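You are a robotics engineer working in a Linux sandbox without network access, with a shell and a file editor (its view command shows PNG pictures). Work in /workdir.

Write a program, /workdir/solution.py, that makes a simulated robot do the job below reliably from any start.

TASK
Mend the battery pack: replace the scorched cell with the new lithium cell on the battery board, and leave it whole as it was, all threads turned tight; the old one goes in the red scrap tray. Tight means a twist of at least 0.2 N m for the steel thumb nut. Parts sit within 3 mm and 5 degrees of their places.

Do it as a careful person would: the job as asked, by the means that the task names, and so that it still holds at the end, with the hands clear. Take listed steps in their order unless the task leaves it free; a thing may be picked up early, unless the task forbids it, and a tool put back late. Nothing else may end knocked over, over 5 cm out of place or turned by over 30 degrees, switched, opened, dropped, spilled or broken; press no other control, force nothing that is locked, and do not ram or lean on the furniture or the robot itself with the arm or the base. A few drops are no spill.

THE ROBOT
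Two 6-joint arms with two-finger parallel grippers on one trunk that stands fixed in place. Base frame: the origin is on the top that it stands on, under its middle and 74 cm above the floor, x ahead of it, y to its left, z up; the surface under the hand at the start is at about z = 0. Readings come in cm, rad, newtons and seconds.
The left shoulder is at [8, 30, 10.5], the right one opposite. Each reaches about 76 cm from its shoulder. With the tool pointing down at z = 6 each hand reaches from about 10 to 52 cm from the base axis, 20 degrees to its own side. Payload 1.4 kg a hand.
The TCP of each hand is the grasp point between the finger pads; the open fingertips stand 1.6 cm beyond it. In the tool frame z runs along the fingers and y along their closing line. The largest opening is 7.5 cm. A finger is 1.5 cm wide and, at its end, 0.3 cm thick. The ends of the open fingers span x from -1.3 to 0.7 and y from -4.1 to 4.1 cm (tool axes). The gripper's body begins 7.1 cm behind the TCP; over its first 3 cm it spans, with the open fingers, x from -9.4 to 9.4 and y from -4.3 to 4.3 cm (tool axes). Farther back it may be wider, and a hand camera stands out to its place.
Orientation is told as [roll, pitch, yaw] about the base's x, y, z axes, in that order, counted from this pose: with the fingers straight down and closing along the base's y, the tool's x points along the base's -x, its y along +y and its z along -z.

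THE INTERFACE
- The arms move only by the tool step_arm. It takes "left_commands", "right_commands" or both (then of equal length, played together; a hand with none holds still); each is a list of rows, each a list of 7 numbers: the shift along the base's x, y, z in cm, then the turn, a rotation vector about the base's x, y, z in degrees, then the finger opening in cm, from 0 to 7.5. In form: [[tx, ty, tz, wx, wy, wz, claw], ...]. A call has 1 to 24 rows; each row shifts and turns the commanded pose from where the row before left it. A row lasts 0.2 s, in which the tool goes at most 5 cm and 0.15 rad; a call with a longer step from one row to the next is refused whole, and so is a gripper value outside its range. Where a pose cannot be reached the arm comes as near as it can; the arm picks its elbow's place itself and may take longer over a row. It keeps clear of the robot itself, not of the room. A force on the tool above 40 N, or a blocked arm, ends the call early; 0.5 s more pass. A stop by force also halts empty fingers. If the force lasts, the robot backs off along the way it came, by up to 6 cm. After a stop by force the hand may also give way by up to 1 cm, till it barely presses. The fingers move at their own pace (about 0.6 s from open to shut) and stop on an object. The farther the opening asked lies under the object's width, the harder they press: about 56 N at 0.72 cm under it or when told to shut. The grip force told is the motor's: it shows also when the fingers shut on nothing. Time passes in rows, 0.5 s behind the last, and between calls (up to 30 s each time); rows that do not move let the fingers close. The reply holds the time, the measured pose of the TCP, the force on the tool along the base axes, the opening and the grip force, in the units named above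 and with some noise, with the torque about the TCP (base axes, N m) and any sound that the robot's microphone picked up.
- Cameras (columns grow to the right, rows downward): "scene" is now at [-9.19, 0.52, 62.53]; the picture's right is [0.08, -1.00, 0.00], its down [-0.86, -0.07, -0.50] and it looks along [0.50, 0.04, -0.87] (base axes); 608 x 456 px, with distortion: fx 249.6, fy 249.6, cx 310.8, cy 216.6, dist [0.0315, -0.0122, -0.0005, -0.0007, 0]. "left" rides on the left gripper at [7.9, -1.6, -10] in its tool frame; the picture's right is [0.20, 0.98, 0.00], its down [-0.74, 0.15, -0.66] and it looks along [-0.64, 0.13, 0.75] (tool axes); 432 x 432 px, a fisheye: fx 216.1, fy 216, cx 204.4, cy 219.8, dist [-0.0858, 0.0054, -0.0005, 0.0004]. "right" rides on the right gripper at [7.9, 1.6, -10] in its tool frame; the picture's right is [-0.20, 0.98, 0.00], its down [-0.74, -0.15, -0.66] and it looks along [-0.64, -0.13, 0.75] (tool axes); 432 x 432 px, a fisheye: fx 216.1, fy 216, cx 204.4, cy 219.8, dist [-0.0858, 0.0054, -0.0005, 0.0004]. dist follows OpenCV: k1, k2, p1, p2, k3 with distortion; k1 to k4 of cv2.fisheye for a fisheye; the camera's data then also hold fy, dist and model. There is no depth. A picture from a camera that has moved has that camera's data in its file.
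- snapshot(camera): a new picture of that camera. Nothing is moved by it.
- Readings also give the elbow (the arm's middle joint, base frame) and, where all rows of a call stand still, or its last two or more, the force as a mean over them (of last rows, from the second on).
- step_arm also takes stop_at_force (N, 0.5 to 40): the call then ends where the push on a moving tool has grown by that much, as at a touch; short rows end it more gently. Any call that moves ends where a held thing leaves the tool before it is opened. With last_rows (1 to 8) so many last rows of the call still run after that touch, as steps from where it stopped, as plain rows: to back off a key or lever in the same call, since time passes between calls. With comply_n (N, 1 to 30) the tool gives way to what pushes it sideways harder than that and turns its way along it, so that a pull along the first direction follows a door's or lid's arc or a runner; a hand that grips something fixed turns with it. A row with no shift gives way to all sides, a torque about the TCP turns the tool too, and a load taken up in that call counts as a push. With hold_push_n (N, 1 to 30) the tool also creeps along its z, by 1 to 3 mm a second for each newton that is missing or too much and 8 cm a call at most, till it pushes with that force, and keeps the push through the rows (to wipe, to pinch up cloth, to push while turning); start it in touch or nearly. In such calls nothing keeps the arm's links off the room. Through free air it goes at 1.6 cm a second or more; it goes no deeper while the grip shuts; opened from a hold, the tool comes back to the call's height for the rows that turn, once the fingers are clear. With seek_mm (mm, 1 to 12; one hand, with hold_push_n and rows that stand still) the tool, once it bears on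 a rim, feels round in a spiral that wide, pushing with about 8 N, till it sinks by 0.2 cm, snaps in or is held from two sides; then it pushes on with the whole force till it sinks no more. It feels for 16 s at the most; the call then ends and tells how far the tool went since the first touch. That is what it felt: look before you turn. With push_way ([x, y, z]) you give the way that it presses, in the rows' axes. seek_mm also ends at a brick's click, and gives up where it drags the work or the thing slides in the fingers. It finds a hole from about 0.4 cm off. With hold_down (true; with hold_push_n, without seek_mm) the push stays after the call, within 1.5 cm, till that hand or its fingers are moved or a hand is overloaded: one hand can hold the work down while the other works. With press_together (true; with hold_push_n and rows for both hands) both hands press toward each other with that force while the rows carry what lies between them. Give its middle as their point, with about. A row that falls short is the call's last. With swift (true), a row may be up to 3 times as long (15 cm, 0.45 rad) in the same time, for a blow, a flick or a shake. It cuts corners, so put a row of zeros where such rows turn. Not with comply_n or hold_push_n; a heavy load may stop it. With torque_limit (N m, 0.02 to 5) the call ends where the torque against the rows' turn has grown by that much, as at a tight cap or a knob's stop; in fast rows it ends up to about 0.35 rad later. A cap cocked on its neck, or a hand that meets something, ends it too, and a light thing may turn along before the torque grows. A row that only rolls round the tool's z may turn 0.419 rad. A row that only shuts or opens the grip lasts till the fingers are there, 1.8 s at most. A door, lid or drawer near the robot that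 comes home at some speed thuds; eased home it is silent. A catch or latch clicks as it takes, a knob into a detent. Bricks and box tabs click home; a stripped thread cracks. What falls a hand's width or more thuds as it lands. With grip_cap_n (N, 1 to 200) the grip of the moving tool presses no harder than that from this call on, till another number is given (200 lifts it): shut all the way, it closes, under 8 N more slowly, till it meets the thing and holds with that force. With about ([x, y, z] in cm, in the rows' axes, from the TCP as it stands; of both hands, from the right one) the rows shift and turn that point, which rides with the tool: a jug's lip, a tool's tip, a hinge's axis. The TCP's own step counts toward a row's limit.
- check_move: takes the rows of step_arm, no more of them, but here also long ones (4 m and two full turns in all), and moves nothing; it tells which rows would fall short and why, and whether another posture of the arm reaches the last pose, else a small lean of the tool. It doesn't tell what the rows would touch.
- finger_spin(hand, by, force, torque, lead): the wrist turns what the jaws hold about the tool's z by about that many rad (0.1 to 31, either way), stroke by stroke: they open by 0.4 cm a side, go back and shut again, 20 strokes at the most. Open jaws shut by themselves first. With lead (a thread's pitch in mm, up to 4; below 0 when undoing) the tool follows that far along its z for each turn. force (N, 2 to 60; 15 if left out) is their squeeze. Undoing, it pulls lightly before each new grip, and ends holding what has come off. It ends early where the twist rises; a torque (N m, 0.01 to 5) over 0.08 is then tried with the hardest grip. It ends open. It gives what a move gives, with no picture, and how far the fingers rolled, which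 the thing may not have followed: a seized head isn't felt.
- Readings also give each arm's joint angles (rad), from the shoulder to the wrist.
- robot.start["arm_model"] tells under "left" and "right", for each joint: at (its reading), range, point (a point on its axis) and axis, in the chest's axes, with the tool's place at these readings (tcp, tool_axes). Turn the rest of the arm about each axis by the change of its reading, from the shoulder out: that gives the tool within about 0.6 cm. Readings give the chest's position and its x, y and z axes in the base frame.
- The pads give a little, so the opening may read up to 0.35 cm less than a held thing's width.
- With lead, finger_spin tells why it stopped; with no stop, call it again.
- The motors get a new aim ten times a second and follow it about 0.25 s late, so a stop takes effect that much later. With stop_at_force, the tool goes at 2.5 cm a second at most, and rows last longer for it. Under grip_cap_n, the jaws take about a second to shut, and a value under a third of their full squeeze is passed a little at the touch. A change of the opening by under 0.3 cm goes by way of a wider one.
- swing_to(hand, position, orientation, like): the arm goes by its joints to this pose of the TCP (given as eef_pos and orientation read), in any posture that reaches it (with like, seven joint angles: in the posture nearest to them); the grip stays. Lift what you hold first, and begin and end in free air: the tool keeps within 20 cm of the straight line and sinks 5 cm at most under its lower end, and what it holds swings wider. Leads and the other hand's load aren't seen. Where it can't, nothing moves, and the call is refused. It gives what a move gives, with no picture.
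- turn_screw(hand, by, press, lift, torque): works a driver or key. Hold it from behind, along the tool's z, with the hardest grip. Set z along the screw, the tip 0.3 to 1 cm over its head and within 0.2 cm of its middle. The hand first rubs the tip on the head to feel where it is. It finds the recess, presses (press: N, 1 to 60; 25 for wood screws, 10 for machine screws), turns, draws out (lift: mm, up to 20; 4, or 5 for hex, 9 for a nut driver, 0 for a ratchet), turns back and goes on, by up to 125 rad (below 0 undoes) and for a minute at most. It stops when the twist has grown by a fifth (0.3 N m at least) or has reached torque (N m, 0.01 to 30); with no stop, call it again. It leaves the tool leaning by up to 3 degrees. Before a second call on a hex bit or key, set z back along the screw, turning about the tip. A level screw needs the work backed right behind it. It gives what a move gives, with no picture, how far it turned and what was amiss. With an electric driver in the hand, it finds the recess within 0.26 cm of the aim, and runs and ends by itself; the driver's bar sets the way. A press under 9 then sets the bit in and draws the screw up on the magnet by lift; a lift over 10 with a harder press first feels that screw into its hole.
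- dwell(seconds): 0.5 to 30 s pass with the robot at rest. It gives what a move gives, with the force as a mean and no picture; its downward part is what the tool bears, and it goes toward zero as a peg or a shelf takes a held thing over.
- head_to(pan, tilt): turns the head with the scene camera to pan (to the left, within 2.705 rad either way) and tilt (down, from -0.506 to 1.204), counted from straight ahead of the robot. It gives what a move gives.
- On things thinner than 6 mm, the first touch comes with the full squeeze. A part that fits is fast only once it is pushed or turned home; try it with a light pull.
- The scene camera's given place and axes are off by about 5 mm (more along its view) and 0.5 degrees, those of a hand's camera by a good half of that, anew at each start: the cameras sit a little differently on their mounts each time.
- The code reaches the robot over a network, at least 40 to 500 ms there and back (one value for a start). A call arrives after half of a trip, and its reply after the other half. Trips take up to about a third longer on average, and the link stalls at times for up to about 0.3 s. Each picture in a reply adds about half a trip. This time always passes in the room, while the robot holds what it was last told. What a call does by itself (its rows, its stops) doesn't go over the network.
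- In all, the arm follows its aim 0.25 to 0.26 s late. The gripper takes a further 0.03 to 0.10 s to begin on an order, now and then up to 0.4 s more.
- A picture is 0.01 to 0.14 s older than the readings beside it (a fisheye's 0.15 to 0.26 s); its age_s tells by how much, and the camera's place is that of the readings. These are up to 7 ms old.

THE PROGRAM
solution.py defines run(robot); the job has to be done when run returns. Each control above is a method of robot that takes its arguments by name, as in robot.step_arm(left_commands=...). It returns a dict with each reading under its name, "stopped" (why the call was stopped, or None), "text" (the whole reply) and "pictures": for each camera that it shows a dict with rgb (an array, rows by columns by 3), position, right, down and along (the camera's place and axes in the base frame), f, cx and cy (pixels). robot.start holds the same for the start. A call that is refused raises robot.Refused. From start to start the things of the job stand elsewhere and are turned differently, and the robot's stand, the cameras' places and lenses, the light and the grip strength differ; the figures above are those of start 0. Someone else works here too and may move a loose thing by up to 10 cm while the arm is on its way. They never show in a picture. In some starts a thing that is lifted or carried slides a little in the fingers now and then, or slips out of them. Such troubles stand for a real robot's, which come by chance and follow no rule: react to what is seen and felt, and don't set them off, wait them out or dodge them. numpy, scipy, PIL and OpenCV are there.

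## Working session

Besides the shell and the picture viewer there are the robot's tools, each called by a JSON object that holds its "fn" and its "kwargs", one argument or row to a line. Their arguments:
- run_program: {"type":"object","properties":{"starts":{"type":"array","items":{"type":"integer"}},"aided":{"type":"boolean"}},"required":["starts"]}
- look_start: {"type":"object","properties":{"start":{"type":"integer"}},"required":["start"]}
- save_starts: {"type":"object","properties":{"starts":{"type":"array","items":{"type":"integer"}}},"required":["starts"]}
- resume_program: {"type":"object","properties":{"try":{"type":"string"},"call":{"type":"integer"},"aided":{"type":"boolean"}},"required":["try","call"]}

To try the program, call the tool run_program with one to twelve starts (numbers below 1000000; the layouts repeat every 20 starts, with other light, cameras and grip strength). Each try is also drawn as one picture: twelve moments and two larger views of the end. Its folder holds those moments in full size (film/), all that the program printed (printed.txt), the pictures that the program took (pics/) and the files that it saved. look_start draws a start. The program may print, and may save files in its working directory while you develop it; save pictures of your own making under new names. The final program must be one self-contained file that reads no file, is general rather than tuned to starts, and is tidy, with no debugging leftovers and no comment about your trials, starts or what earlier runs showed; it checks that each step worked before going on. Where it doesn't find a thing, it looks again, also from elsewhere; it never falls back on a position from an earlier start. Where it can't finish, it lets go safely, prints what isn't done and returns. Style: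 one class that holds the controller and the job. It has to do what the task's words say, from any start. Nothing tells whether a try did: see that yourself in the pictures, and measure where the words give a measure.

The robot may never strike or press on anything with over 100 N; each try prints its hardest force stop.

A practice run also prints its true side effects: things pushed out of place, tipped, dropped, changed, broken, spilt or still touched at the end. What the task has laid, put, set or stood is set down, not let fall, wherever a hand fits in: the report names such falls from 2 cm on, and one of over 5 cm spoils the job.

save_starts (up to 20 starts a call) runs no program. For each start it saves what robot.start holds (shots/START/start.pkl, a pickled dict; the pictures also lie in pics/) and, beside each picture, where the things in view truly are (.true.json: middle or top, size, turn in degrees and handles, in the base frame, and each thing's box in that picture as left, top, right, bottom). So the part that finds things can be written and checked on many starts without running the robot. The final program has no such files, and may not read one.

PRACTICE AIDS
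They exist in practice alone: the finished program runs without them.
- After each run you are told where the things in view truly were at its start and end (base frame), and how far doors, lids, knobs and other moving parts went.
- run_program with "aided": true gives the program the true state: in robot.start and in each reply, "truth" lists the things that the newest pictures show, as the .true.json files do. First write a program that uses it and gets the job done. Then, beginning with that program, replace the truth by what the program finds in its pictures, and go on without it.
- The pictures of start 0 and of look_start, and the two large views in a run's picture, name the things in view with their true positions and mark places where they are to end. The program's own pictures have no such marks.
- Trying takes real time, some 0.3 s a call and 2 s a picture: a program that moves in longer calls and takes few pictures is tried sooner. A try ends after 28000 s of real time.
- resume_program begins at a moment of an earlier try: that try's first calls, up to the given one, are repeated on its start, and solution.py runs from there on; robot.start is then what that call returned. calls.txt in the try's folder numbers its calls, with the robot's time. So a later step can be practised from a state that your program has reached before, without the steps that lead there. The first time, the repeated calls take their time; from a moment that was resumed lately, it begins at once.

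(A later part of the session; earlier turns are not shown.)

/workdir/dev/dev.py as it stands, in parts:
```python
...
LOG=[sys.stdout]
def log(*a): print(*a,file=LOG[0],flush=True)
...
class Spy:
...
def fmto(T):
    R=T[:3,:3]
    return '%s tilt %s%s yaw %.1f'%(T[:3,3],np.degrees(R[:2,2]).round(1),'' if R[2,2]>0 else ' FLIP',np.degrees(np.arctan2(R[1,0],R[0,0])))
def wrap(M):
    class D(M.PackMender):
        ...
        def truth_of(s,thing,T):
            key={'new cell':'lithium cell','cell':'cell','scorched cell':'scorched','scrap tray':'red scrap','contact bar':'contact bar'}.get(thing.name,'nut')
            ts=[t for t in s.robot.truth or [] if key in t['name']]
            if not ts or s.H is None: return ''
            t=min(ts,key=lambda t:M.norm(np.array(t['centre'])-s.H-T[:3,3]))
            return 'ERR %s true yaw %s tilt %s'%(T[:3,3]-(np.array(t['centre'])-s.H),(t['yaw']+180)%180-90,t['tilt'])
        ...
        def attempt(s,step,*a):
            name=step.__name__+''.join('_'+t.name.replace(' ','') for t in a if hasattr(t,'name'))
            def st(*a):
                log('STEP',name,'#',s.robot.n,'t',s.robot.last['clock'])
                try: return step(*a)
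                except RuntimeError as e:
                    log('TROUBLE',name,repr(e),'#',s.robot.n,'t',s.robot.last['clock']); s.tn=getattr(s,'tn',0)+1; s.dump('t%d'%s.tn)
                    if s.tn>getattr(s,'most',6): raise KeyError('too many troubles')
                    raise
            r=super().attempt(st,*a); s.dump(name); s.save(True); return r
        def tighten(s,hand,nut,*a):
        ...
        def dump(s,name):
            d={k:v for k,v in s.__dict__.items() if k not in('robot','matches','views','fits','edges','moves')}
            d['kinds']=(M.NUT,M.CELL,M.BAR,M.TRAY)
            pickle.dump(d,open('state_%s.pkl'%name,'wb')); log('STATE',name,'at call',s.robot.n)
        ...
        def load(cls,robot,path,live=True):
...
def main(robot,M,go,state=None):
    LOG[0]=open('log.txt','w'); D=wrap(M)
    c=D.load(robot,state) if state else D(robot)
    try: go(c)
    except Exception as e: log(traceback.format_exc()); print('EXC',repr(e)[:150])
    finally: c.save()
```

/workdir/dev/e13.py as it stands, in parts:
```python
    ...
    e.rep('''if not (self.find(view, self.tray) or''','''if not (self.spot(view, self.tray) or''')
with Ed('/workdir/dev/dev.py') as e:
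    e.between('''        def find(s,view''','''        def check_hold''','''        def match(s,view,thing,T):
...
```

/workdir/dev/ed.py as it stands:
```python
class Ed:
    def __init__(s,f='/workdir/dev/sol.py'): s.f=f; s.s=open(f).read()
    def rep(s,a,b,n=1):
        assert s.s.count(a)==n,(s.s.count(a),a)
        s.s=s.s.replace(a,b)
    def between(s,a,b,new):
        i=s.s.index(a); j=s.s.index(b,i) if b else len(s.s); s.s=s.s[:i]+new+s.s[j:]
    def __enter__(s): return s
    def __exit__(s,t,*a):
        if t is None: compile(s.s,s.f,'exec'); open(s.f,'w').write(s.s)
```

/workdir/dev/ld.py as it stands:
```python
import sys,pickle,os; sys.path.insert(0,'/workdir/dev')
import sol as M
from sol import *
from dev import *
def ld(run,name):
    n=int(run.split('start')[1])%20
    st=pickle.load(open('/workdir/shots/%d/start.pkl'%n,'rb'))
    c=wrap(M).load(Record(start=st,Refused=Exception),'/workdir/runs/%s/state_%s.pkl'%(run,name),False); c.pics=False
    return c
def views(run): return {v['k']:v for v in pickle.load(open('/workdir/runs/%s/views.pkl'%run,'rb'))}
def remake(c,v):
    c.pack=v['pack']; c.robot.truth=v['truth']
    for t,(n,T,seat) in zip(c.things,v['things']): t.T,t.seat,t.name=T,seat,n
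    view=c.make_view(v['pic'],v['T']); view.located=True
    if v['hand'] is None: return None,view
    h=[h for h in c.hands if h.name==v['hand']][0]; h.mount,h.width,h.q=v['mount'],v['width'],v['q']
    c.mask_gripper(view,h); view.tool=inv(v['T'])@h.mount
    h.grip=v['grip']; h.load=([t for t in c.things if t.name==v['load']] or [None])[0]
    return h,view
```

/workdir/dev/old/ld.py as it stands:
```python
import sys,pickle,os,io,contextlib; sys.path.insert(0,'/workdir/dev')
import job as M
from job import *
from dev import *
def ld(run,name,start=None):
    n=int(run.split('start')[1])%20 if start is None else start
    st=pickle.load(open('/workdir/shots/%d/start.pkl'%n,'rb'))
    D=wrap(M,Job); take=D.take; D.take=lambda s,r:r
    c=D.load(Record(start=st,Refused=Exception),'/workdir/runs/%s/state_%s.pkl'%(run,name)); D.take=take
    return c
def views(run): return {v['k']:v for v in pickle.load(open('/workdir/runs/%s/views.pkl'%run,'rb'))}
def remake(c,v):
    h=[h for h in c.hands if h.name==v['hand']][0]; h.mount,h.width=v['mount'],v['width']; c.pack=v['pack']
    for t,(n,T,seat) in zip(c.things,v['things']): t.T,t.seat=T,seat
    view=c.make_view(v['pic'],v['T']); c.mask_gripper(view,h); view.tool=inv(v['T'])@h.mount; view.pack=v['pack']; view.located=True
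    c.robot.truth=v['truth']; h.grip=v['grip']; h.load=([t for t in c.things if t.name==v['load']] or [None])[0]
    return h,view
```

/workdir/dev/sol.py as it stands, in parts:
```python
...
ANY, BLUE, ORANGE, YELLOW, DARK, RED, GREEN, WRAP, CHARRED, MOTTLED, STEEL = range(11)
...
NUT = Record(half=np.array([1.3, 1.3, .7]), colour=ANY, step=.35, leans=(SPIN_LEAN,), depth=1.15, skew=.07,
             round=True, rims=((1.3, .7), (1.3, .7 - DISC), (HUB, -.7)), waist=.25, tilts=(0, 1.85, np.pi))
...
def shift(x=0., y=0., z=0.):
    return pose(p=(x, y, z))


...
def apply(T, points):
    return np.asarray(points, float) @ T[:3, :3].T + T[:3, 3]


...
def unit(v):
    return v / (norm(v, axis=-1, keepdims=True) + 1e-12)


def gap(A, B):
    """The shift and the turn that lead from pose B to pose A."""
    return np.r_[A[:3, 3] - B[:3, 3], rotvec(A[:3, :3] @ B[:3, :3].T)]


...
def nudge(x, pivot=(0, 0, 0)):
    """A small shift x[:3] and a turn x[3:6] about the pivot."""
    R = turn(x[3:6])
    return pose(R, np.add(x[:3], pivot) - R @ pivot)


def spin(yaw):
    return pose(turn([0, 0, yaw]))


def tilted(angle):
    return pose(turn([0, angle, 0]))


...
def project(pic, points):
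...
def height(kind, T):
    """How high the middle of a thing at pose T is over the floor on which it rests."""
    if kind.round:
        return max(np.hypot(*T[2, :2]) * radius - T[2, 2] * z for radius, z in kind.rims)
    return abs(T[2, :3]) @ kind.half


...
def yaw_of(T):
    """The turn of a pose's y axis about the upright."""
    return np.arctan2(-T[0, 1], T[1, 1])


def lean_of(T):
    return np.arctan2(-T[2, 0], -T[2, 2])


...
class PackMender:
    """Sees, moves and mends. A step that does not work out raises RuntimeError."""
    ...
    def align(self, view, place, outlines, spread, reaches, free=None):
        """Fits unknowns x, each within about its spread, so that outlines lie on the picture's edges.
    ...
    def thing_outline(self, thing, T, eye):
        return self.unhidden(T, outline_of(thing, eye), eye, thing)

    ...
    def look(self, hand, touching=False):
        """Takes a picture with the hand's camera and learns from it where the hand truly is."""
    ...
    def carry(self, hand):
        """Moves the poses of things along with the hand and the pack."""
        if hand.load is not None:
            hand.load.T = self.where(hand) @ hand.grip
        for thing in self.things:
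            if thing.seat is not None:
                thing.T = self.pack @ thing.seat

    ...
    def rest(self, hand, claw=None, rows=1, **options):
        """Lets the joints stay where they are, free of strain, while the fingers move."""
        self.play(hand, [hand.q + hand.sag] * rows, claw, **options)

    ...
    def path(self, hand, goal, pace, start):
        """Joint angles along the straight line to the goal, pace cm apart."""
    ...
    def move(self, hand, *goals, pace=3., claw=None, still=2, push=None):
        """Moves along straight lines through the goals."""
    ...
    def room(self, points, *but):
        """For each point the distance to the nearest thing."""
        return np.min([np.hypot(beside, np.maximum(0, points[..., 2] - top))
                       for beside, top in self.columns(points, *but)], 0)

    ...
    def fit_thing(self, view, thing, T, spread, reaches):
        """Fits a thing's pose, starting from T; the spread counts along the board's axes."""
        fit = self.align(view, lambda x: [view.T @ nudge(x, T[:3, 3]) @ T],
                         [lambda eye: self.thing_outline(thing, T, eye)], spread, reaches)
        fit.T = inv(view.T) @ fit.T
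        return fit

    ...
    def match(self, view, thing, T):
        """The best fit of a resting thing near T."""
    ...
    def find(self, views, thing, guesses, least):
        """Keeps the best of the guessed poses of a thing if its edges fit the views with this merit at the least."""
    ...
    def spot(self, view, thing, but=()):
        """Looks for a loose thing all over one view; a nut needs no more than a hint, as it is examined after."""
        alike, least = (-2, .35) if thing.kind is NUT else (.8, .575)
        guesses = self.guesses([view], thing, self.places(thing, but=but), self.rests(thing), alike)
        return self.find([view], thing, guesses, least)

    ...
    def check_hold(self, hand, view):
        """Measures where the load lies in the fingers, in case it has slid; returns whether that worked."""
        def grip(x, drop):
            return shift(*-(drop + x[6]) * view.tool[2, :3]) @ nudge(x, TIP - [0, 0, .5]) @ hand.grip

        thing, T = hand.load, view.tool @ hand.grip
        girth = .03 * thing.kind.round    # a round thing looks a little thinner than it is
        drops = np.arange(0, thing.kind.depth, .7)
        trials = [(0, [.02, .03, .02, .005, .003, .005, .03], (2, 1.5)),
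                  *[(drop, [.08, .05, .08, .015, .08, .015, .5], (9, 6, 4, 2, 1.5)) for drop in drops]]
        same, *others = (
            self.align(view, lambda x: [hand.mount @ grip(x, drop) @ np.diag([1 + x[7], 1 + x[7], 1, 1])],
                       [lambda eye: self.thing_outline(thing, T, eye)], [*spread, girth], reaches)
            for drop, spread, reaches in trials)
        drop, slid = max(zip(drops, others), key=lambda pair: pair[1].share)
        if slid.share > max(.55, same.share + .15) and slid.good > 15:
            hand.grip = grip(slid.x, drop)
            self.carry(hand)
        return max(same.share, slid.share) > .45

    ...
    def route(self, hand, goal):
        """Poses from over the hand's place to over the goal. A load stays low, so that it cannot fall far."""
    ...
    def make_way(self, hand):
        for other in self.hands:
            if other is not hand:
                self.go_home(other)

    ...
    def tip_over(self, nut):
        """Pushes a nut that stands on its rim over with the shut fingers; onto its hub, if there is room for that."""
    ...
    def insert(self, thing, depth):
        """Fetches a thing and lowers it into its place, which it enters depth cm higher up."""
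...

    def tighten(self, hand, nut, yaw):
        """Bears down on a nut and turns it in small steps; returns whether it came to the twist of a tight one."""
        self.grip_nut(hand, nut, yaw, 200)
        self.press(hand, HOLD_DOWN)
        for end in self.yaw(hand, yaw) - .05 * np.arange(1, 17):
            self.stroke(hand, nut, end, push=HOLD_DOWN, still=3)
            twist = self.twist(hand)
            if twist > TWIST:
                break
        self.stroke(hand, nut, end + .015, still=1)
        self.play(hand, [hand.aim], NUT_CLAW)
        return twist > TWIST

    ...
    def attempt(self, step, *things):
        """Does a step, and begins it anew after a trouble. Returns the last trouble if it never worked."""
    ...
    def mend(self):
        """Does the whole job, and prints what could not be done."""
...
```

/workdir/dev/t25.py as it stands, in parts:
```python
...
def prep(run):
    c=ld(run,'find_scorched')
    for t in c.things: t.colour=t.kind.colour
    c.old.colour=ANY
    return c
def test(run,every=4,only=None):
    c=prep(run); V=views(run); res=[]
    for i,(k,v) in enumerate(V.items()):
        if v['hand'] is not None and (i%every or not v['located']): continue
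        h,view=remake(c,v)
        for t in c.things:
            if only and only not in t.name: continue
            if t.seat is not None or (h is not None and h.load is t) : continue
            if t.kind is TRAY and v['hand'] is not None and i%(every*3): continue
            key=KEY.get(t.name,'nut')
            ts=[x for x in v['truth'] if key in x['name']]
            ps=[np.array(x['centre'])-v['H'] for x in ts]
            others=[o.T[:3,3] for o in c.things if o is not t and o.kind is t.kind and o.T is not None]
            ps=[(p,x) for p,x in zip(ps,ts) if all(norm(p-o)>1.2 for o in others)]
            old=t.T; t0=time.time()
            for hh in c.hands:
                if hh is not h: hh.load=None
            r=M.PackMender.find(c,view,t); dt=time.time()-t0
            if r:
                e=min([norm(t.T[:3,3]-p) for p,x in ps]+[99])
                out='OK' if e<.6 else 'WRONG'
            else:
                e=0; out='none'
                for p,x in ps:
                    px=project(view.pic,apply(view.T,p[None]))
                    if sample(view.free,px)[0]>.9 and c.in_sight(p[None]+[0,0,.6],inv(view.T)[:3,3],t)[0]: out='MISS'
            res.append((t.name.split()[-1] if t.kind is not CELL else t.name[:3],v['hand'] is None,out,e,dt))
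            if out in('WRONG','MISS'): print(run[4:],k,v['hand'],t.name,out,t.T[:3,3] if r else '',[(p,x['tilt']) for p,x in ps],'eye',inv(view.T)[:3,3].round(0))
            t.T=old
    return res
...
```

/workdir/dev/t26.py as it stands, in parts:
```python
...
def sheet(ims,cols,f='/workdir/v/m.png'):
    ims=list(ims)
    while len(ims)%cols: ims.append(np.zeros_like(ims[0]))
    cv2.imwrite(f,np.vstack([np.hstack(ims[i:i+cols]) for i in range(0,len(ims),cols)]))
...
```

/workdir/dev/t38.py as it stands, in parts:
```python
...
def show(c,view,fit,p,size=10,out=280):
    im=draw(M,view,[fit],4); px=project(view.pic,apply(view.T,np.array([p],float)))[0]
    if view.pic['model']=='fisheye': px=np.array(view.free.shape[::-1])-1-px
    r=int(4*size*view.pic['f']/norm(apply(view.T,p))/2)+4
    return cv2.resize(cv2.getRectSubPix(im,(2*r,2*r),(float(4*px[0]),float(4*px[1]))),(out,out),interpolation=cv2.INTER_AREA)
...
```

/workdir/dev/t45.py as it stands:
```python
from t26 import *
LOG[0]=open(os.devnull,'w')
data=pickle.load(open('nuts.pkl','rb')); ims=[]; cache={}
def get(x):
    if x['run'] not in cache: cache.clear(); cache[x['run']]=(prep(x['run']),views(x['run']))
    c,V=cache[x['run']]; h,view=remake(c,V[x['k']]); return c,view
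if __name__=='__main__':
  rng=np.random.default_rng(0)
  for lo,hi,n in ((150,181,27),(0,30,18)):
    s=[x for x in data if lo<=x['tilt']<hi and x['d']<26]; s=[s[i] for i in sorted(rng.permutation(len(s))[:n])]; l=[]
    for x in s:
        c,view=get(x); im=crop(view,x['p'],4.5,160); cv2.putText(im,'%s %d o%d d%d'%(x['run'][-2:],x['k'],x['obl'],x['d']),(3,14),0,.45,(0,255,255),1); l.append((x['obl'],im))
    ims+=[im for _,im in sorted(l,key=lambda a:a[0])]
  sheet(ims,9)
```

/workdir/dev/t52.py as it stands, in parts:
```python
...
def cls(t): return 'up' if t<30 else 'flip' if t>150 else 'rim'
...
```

```bash
cd /workdir/dev; cat > e15.py <<'E'
from ed import *
with Ed() as e:
    e.between('''        thing.seat = thing.place
        for _ in range(3):''','''            self.move(hand, shift(z=2.5)''','''        def outline(eye):
            rows = self.thing_outline(thing, thing.T, eye)
            rows[:, 9] = ANY
            return rows

        thing.seat = thing.place
        for _ in range(3):
            view = self.look(hand)
            fit = self.align(view, lambda x: [view.T @ thing.T @ nudge(x)], [outline], [.08] * 3 + [.01] * 3, (3, 2, 1.5))
            if fit.share > .55:
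                return
''')
E
python3 e15.py; cat > t56.py <<'E'
from t38 import *
import re,collections
P=M.PackMender; ims=[]; S=[]
for run in sys.argv[1:]:
    run='026_start'+run; c=prep(run); V=views(run); L=open('/workdir/runs/%s/log.txt'%run).read()
    holds={int(m[1])-1:m for m in re.finditer(r'hold (\d+) ([a-z ]+) (True|False) (.*?) d (\[.*?\] \[.*?\])',L)}
    for k,v in V.items():
        if v['hand'] is None or not v['located']: continue
        if k in holds and 'nut' in holds[k][2]:
            h,view=remake(c,v); c.fits=[]; c.carry=lambda h:None; g=h.grip; r=P.check_hold(c,h,view); d=gap(h.grip,g)
            if h.grip is not g or not r: print(run[-2:],k,r,[round(f.share,2) for f in c.fits],d[:3],np.degrees(d[3:]).round(1),'old',holds[k][4],holds[k][5])
        elif v['load'] is None:
            h,view=remake(c,v); t=c.old
            if t.seat is not None and c.bar.seat is None and norm(view.tool[:2,3]-t.T[:2,3])<2 and view.tool[2,3]>10:
                for u in c.cells:
                    def o(eye):
                        rows=c.thing_outline(u,u.T,eye); rows[:,9]=0; return rows
                    f=c.align(view,lambda x:[view.T@u.T@nudge(x)],[o],[.08]*3+[.01]*3,(3,2,1.5)); S.append((u.T[1,3].round(),f.share))
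for y in (4,1,-1,-4): print(y,np.round(sorted(s for a,s in S if a==y),2))
E
timeout 580 python3 t56.py 20 23 26 32 33 34 35 36 37 38 39 | sed 's/np.float64//g; s/  */ /g'
```

```text
26 46 True [(0.7), (0.86), (0.7)] [ 0.01 0. -0.09] [-0. 0.8 0. ] old [(27, 0.75), (29, 0.81)] [0. 0. 0.] [0. 0. 0.]
26 106 True [(0.58), (0.79), (0.49)] [ 0.04 -0. -0. ] [ 0. 3. -0.] old [(28, 0.78), (31, 0.86)] [0. 0. 0.] [0. 0. 0.]
26 136 True [(0.26), (0.82), (0.82)] [ 0.04 -0.01 0.17] [-0.1 -3.2 0. ] old [(13, 0.35), (35, 0.95)] [ 0.04 -0.01 0.17] [-0.2 -3.1 0. ]
26 156 True [(0.41), (0.78), (0.76)] [0.03 0.01 0.14] [-0.1 0.6 0. ] old [(19, 0.51), (30, 0.81)] [0.03 0. 0.15] [-0. 0.7 0. ]
26 172 True [(0.14), (0.81), (0.81)] [ 0.02 -0.02 0.23] [-0. -0.4 -0. ] old [(6, 0.16), (33, 0.89)] [ 0.02 -0.01 0.22] [-0. -0.5 -0. ]
26 192 True [(0.55), (0.71), (0.76)] [ 0.03 -0. 0.13] [ 0.2 -2.8 -0. ] old [(25, 0.68), (32, 0.89)] [ 0.05 -0.01 0.1 ] [ 0.1 -1.2 -0. ]
34 44 True [(0.62), (0.86), (0.45)] [-0. 0. -0.12] [ 0.3 0.5 -0.1] old [(28, 0.76), (35, 0.95)] [ 0. 0.01 -0.12] [ 0.3 0.6 -0.1]
34 104 True [(0.59), (0.75), (0.33)] [ 0.03 0.01 -0.01] [-0.1 2.3 0. ] old [(24, 0.65), (31, 0.84)] [ 0.03 0. -0.02] [ 0. 1.3 -0. ]
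35 45 True [(0.64), (0.81), (0.22)] [ 0.03 0.03 -0.1 ] [-0.1 0.7 -0. ] old [(26, 0.74), (30, 0.83)] [0. 0. 0.] [0. 0. 0.]
36 128 True [(0.59), (0.76), (0.65)] [ 0.04 -0. -0.05] [-0.1 2.8 0. ] old [(28, 0.74), (26, 0.7)] [0. 0. 0.] [0. 0. 0.]
37 44 True [(0.53), (0.81), (0.31)] [ 0.05 -0.08 -0.05] [-0.1 0.1 0. ] old [(26, 0.7), (34, 0.92)] [ 0.06 -0.09 -0.06] [-0.3 0.2 0.1]
38 22 True [(0.59), (0.76), (0.38)] [ 0.01 -0. -0.12] [-0.3 -1.4 0. ] old [(26, 0.72), (32, 0.86)] [0. 0. 0.] [0. 0. 0.]
38 46 True [(0.67), (0.86), (0.41)] [ 0.03 0.03 -0.13] [-0. 2.7 0. ] old [(30, 0.79), (36, 0.97)] [ 0.02 0.03 -0.12] [0. 2.3 0. ]
38 129 True [(0.63), (0.79), (0.38)] [0.04 0.01 0.02] [ 0.2 3.6 -0. ] old [(27, 0.71), (32, 0.84)] [0. 0. 0.] [0. 0. 0.]
4 [0.63 0.76 0.79 0.83 0.84 0.84 0.88 0.88 0.89 0.9 0.9 0.9 0.9 0.92 0.92 0.93 0.93 0.93 0.95 0.96 0.98 1. ]
1 [0.7 0.7 0.74 0.79 0.81 0.83 0.85 0.85 0.85 0.86 0.87 0.87 0.87 0.91 0.92 0.92 0.93 0.93 0.95 0.95]
-1 [0.72 0.76 0.8 0.8 0.8 0.84 0.85 0.86 0.88 0.88 0.88 0.9 0.9 0.9 0.9 0.92 0.95 0.95 0.95 0.95 0.95 1. ]
-4 [0.83 0.85 0.91 0.91 0.95 0.95 1. 1. ]
```

```bash
cd /workdir/dev; cat > t57.py <<'E'
from t52 import *
from t38 import show
rng=np.random.default_rng(0); R=collections.defaultdict(list); ims=[]
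for x in data:
    if x['d']>17 or not(x['tilt']<2 or x['tilt']>178) or x['obl']<18 or (x['tilt']<2 and rng.random()>.5): continue
    c,view=get(x); nut=c.nuts[x['nut']]; T=shift(*x['p'][:2],x['p'][2])@tilted(np.radians(x['tilt']))
    f=c.match(view,nut,T); f=c.fit_thing(view,nut,f.T,[.1,.1,0,0,0,.01],(3,3)); rows,(hit,across,found,seen)=f.dbg
    at=project(view.pic,rows[:,:3]); e=((hit-at)*across).sum(1)*x['d']/view.pic['f']; loc=apply(inv(view.T@f.T),rows[:,:3]); eye=inv(view.T@f.T)[:3,3]
    nearside=(loc[:,:2]@unit(eye[:2]))/norm(loc[:,:2],axis=1)
    for p,v,ok,n in zip(loc,e,found,nearside):
        if ok and abs(n)>.5: R[cls(x['tilt']),round(norm(p[:2]),1),round(p[2],1),'near' if n>0 else 'far'].append(v)
    if rng.random()<.15 or (x['tilt']>170 and rng.random()<.4): ims.append(show(c,view,f,x['p'],4,240))
for k,l in sorted(R.items()):
    if len(l)>40: print(k,len(l),np.percentile(l,[15,35,50,65,85]))
sheet(ims[:18],6)
E
python3 t57.py | sed 's/np.float64//g'
```

```text
('flip', (1.3), (-0.2), 'far') 73 [-0.01  0.    0.01  0.02  0.04]
('flip', (1.3), (-0.2), 'near') 66 [-0.05 -0.01  0.01  0.03  0.07]
('flip', (1.3), (0.7), 'near') 54 [-0.03 -0.    0.    0.01  0.03]
('up', (0.3), (0.7), 'far') 176 [-0.    0.01  0.02  0.03  0.04]
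('up', (0.3), (0.7), 'near') 176 [-0.03 -0.02 -0.01 -0.01 -0.  ]
('up', (0.8), (-0.7), 'near') 133 [-0.06  0.03  0.05  0.08  0.11]
('up', (0.9), (-0.7), 'near') 81 [-0.07 -0.01  0.03  0.07  0.11]
('up', (1.3), (-0.2), 'near') 360 [-0.07 -0.01  0.    0.01  0.05]
('up', (1.3), (0.7), 'far') 468 [-0.02 -0.    0.    0.01  0.02]
('up', (1.3), (0.7), 'near') 446 [-0.02  0.01  0.04  0.06  0.09]
```

View /workdir/v/m.png

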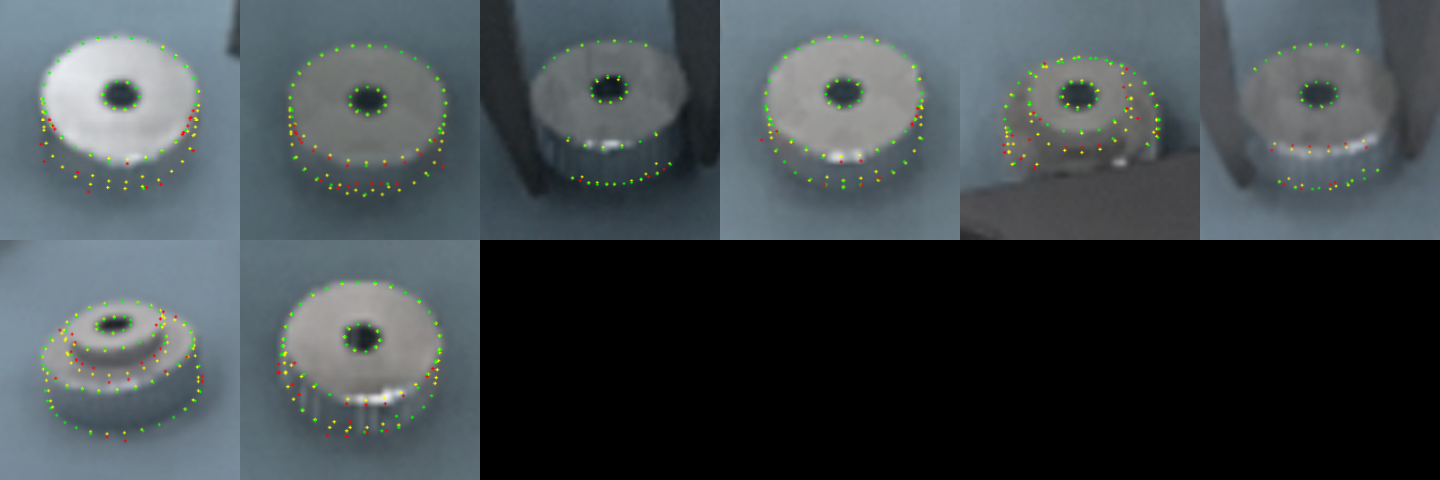

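```bash
cd /workdir/dev; cat > e16.py <<'E'
from ed import *
with Ed() as e:
    e.rep('''        if slid.share > max(.55, same.share + .15) and slid.good > 15:''','''        if slid.share > max(.55, same.share + (.23 if thing.kind is NUT else .15)) and slid.good > 15:''')
with Ed('/workdir/dev/t25.py') as e:
    e.rep("r=M.PackMender.find(c,view,t)","r=c.spot(view,t)")
    e.rep("e<.6","e<(1.2 if t.kind is NUT else .6)")
with Ed('/workdir/dev/dev.py') as e:
    e.rep("except RuntimeError as e:\n","except (RuntimeError,ValueError) as e:\n                    if isinstance(e,ValueError): log(traceback.format_exc())\n")
    e.rep("r=super().attempt(st,*a); s.dump(name);","s.step=name; r=super().attempt(st,*a); s.dump(name); r=r and RuntimeError(str(r));")
    e.rep("        def tighten(s","""        def tip_over(s,nut):
            log('TIP',fmto(nut.T),s.truth_of(nut,nut.T)); r=super().tip_over(nut); log('TIPPED',fmto(nut.T),s.truth_of(nut,nut.T)); return r
        def seek(s,thing):
            t=s.robot.last['clock']; r=super().seek(thing); log('SOUGHT',thing.name,fmto(thing.T),s.truth_of(thing,thing.T),'in',round(s.robot.last['clock']-t)); return r
        def check_seat(s,hand,thing):
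            try: return super().check_seat(hand,thing)
            finally: log('   seat',thing.name,round(s.fits[-1].share,2))
        def pick(s,hand,thing,grasp):
            log('PICK',thing.name,hand.name,'lean %.2f yaw %.0f'%(M.lean_of(grasp),np.degrees(M.yaw_of(grasp))),fmto(thing.T)); return super().pick(hand,thing,grasp)
        def set_down(s,hand,T):
            log('SET',hand.load.name,fmto(T)); return super().set_down(hand,T)
        def travel(s,hand,goal,claw=None):
            todo=getattr(s,'drops',{})
            if hand.load is not None and s.step in todo:
                f=todo.pop(s.step); s.make_way(hand); hand.away=True; route=s.route(hand,goal); thing=hand.load
                s.move(hand,*route[:max(1,int(round(f*len(route))))]); s.carry(hand); log('DROP',thing.name,fmto(thing.T))
                hand.load=None; s.rest(hand,5.,4); s.rest(hand,0.,2); thing.T=None
                raise RuntimeError('dropped on purpose')
            return super().travel(hand,goal,claw)
        def tighten(s""")
E
python3 e16.py; cat > stub_drop.py <<'E'
import sys,os; sys.path.insert(0,'/workdir/dev')
import sol as M
from sol import *
from dev import *
STEPS=['take_off_rightnut','take_off_leftnut','take_off_contactbar','scrap','insert_newcell','insert_contactbar','screw_on_rightnut','screw_on_leftnut']
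def run(robot): main(robot,M,go)
def go(c):
    n=int(os.getcwd().split('start')[-1]); rng=np.random.default_rng(n); c.most=12
    ks=[(0,4),(1,5),(6,3),(7,2),(0,7),(1,6),(4,6),(3,7),(0,5),(1,4),(2,6),(7,4)][n%12]
    c.drops={STEPS[k]:(rng.choice([rng.uniform(.2,1),1]) if k>3 else rng.choice([rng.uniform(0,.8),0])) for k in ks}; log('PLAN',c.drops)
    c.mend()
E
timeout 500 python3 t25.py all 20 23 29 | sed 's/np.float64//g; s/  */ /g' | cut -c1-200; grep -n "getcwd" stub_sab.py; head -3 ../runs/027_start40/log.txt | cut -c1-100
```

```text
start20 30 left right nut WRONG [4.21 8.46 2.85] [(array([ -9.1, -14.2, 1.7]), 0)] eye [ 6. 15. 20.]
start20 36 left right nut WRONG [3.34 8.77 2.85] [(array([ -9.1, -14.2, 1.7]), 0)] eye [ 5. 15. 21.]
start20 42 left right nut WRONG [3.33 8.98 2.85] [(array([ -9.1, -14.2, 1.7]), 0)] eye [ 5. 15. 20.]
start20 50 left left nut WRONG [-10.35 -12.57 3.1 ] [(array([-9.2, 0.1, 1.7]), 0)] eye [-19. -2. 15.]
start20 59 None scrap tray MISS [(array([ 1. , 24. , 2.4]), 0)] eye [-40. -0. 65.]
start20 69 left right nut WRONG [-4. 9.25 2.25] [(array([ -9.1, -14.2, 1.7]), 0)] eye [-11. 25. 16.]
start20 69 left left nut WRONG [-4. 9.25 2.25] [(array([-9.2, 0.1, 1.7]), 0)] eye [-11. 25. 16.]
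start20 80 right right nut WRONG [-8.61 3.87 2.7 ] [(array([ -9.1, -14.2, 1.7]), 0)] eye [ -2. -13. 22.]
start20 92 left right nut WRONG [-9.52 19.22 2.7 ] [(array([ -9.1, -14.2, 1.7]), 0)] eye [-11. 22. 12.]
start23 21 right new cell MISS [(array([-7.4, -6.2, 4.3]), 0)] eye [-10. -9. 23.]
start23 72 right contact bar MISS [(array([ -0.3, -32.9, 1.5]), 0)] eye [-19. -7. 25.]
start23 84 right scorched cell MISS [(array([ 0.8, 23.2, 4.7]), 0)] eye [ -2. -12. 16.]
start23 96 right right nut WRONG [20.15 12.58 0.7 ] [(array([10.5, -7.5, 1.7]), 0)] eye [-13. 2. 16.]
start23 96 right left nut WRONG [20.15 12.58 0.7 ] [(array([9. , 0.1, 1.7]), 0)] eye [-13. 2. 16.]
start23 130 right right nut WRONG [-9.76 30.25 2.3 ] [(array([10.5, -7.5, 1.7]), 0)] eye [-13. 3. 25.]
start23 166 right right nut WRONG [20.18 13.14 0.7 ] [(array([10.5, -7.5, 1.7]), 0)] eye [-14. 2. 16.]
start23 166 right left nut WRONG [20.18 13.14 0.7 ] [(array([9. , 0.1, 1.7]), 0)] eye [-14. 2. 16.]
start29 30 left right nut WRONG [2.88 8.5 2.25] [(array([-9. , -1.9, 1.7]), 0)] eye [ 7. 14. 21.]
start29 36 left right nut WRONG [1.67 8.76 2.25] [(array([-9. , -1.9, 1.7]), 0)] eye [ 6. 14. 21.]
start29 42 left scrap tray MISS [(array([ 1. , 24. , 2.4]), 0)] eye [-11. 13. 21.]
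start29 60 left left nut WRONG [-17.74 -3.54 0.7 ] [(array([ 7.1, 12.1, 1.7]), 0)] eye [-4. 11. 15.]
start29 72 right left nut WRONG [-0.06 23.1 8.61] [(array([ 7.1, 12.1, 1.7]), 0)] eye [-21. -24. 13.]
start29 72 right scorched cell MISS [(array([ 0.6, 23.7, 4.7]), 0)] eye [-21. -24. 13.]
start29 83 right contact bar MISS [(array([12. , 25.4, 1.5]), 0)] eye [ -3. -12. 22.]
('bar', False) {'none': 13, 'OK': 2, 'MISS': 2} err 0.09 t 2.53 2.87
('bar', True) {'OK': 1} err 0.02 t 3.1 3.1
('new', False) {'none': 9, 'OK': 17, 'MISS': 1} err 0.11 t 0.81 0.94
('new', True) {'OK': 7} err 0.08 t 0.76 0.81
('nut', False) {'WRONG': 17, 'OK': 56} err 0.14 t 1.14 1.35
('nut', True) {'OK': 8} err 0.14 t 1.35 1.43
('sco', False) {'none': 26, 'OK': 8, 'MISS': 2} err 0.25 t 0.69 0.99
('sco', True) {'OK': 3} err 0.11 t 0.72 0.74
('tray', False) {'none': 13, 'OK': 5, 'MISS': 1} err 0.31 t 0.49 0.7
('tray', True) {'OK': 9, 'MISS': 1} err 0.28 t 0.61 0.67
33:    n=int(os.getcwd().split('start')[-1]) if 'start' in os.getcwd() else int(c.robot.start['left_eef_pos'][0]*1000)
STEP warm_up # 0 t 0.0
   find 2 scrap tray True [(123, 0.81), (123, 0.81), (29, 0.19), (30, 0.2), (61, 0.4)] [ 0.98 23.81 
   find 3 new cell True [(49, 0.54), (42, 0.47), (74, 0.82), (76, 0.84)] [  4.77 -12.3    4.25] tilt
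```

```bash
cd /workdir; cp dev/stub_drop.py solution.py; cp dev/sol.py dev/sol_028.py; cd dev; python3 - <<'E'
import ast,builtins,sys
src=open('sol.py').read(); t=ast.parse(src)
import sol
cls=sol.PackMender
names={n.attr for n in ast.walk(t) if isinstance(n,ast.Attribute) and isinstance(n.value,ast.Name) and n.value.id=='self'}
print([n for n in names if not hasattr(cls,n)])
defs=[n.name for n in ast.walk(t) if isinstance(n,ast.FunctionDef)]
print('unused',[d for d in defs if src.count(d)<2])
stored={n.id for n in ast.walk(t) if isinstance(n,ast.Name) and isinstance(n.ctx,ast.Store)}|{a.arg for n in ast.walk(t) if isinstance(n,ast.arguments) for a in n.args+n.kwonlyargs+[x for x in (n.vararg,n.kwarg) if x]}|set(defs)
print('undefined',{n.id for n in ast.walk(t) if isinstance(n,ast.Name) and n.id not in stored and not hasattr(sol,n.id) and not hasattr(builtins,n.id)})
E
cat > t58.py <<'E'
# dry run of tip_over planning
from t25 import *
LOG[0]=open(os.devnull,'w')
for run in ('026_start33','026_start21'):
    c=prep(run); c.passes=lambda h,T:True; c.make_way=lambda h:None; got=[]
    c.travel=lambda h,T,claw=None:got.append((h.name[0],T)); c.look=c.seek=lambda h:None; c.move=lambda h,T,**k:got.append(T)
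    for t in c.things:
        if t.kind is NUT: t.seat=None; t.T=None
    nut=c.nuts[0]
    for y in (30,12,4,-13,-22,-31):
        row=[]
        for x in (-15,-9,-6,3,6,15):
            s=''
            for yaw in np.arange(4)*np.pi/2+.3:
                R=spin(yaw)@tilted(np.pi/2); nut.T=shift(x,y,1+height(NUT,R))@R
                if c.room(nut.T[None,:3,3]-[0,0,1],nut)[0]<1.3: s+='#'; continue
                got.clear()
                try: M.PackMender.tip_over(c,nut); s+='u' if (got[2]-got[1])[:3,3]@nut.T[:3,2]<0 else 'f'
                except RuntimeError: s+='.'
            row.append(s)
        print('  ',y,' '.join(row))
E
time python3 t58.py
```

```text
['tray', 'pack_place', 'cells', 'pack', 'bar', 'robot', 'hands', 'board', 'old', 'new', 'nuts', 'things']
unused ['__init__']
undefined {'error'}
   30 uuuu uuuu uuuu #### #### uuuu
   12 uuuu uuuu uuuu uuuu uuuu uuuu
   4 uuuu uuuu uuuu #### uuuu uuuu
   -13 uuuu uuuu uuuu uuuu uuuu uuuu
   -22 uuuu uuuu uuuu uufu uuuu uuuu
   -31 uuuu uuuu uuuu uuuu uuuu uuuu
   30 uuuu uuuu uuuu #### #### uuuu
   12 uuuu uuuu uuuu uuuu uuuu uuuu
   4 uuuu uuuu uuuu #### uuuu uuuu
   -13 uuuu uuuu uuuu uuuu fuuu uuuu
   -22 uuuu uuuu uuuu uufu uuuu uuuu
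   -31 uuuu uuuu uuuu uuuu uuuu uuuu
real	0m18.061s
user	0m18.130s
sys	0m0.038s
```

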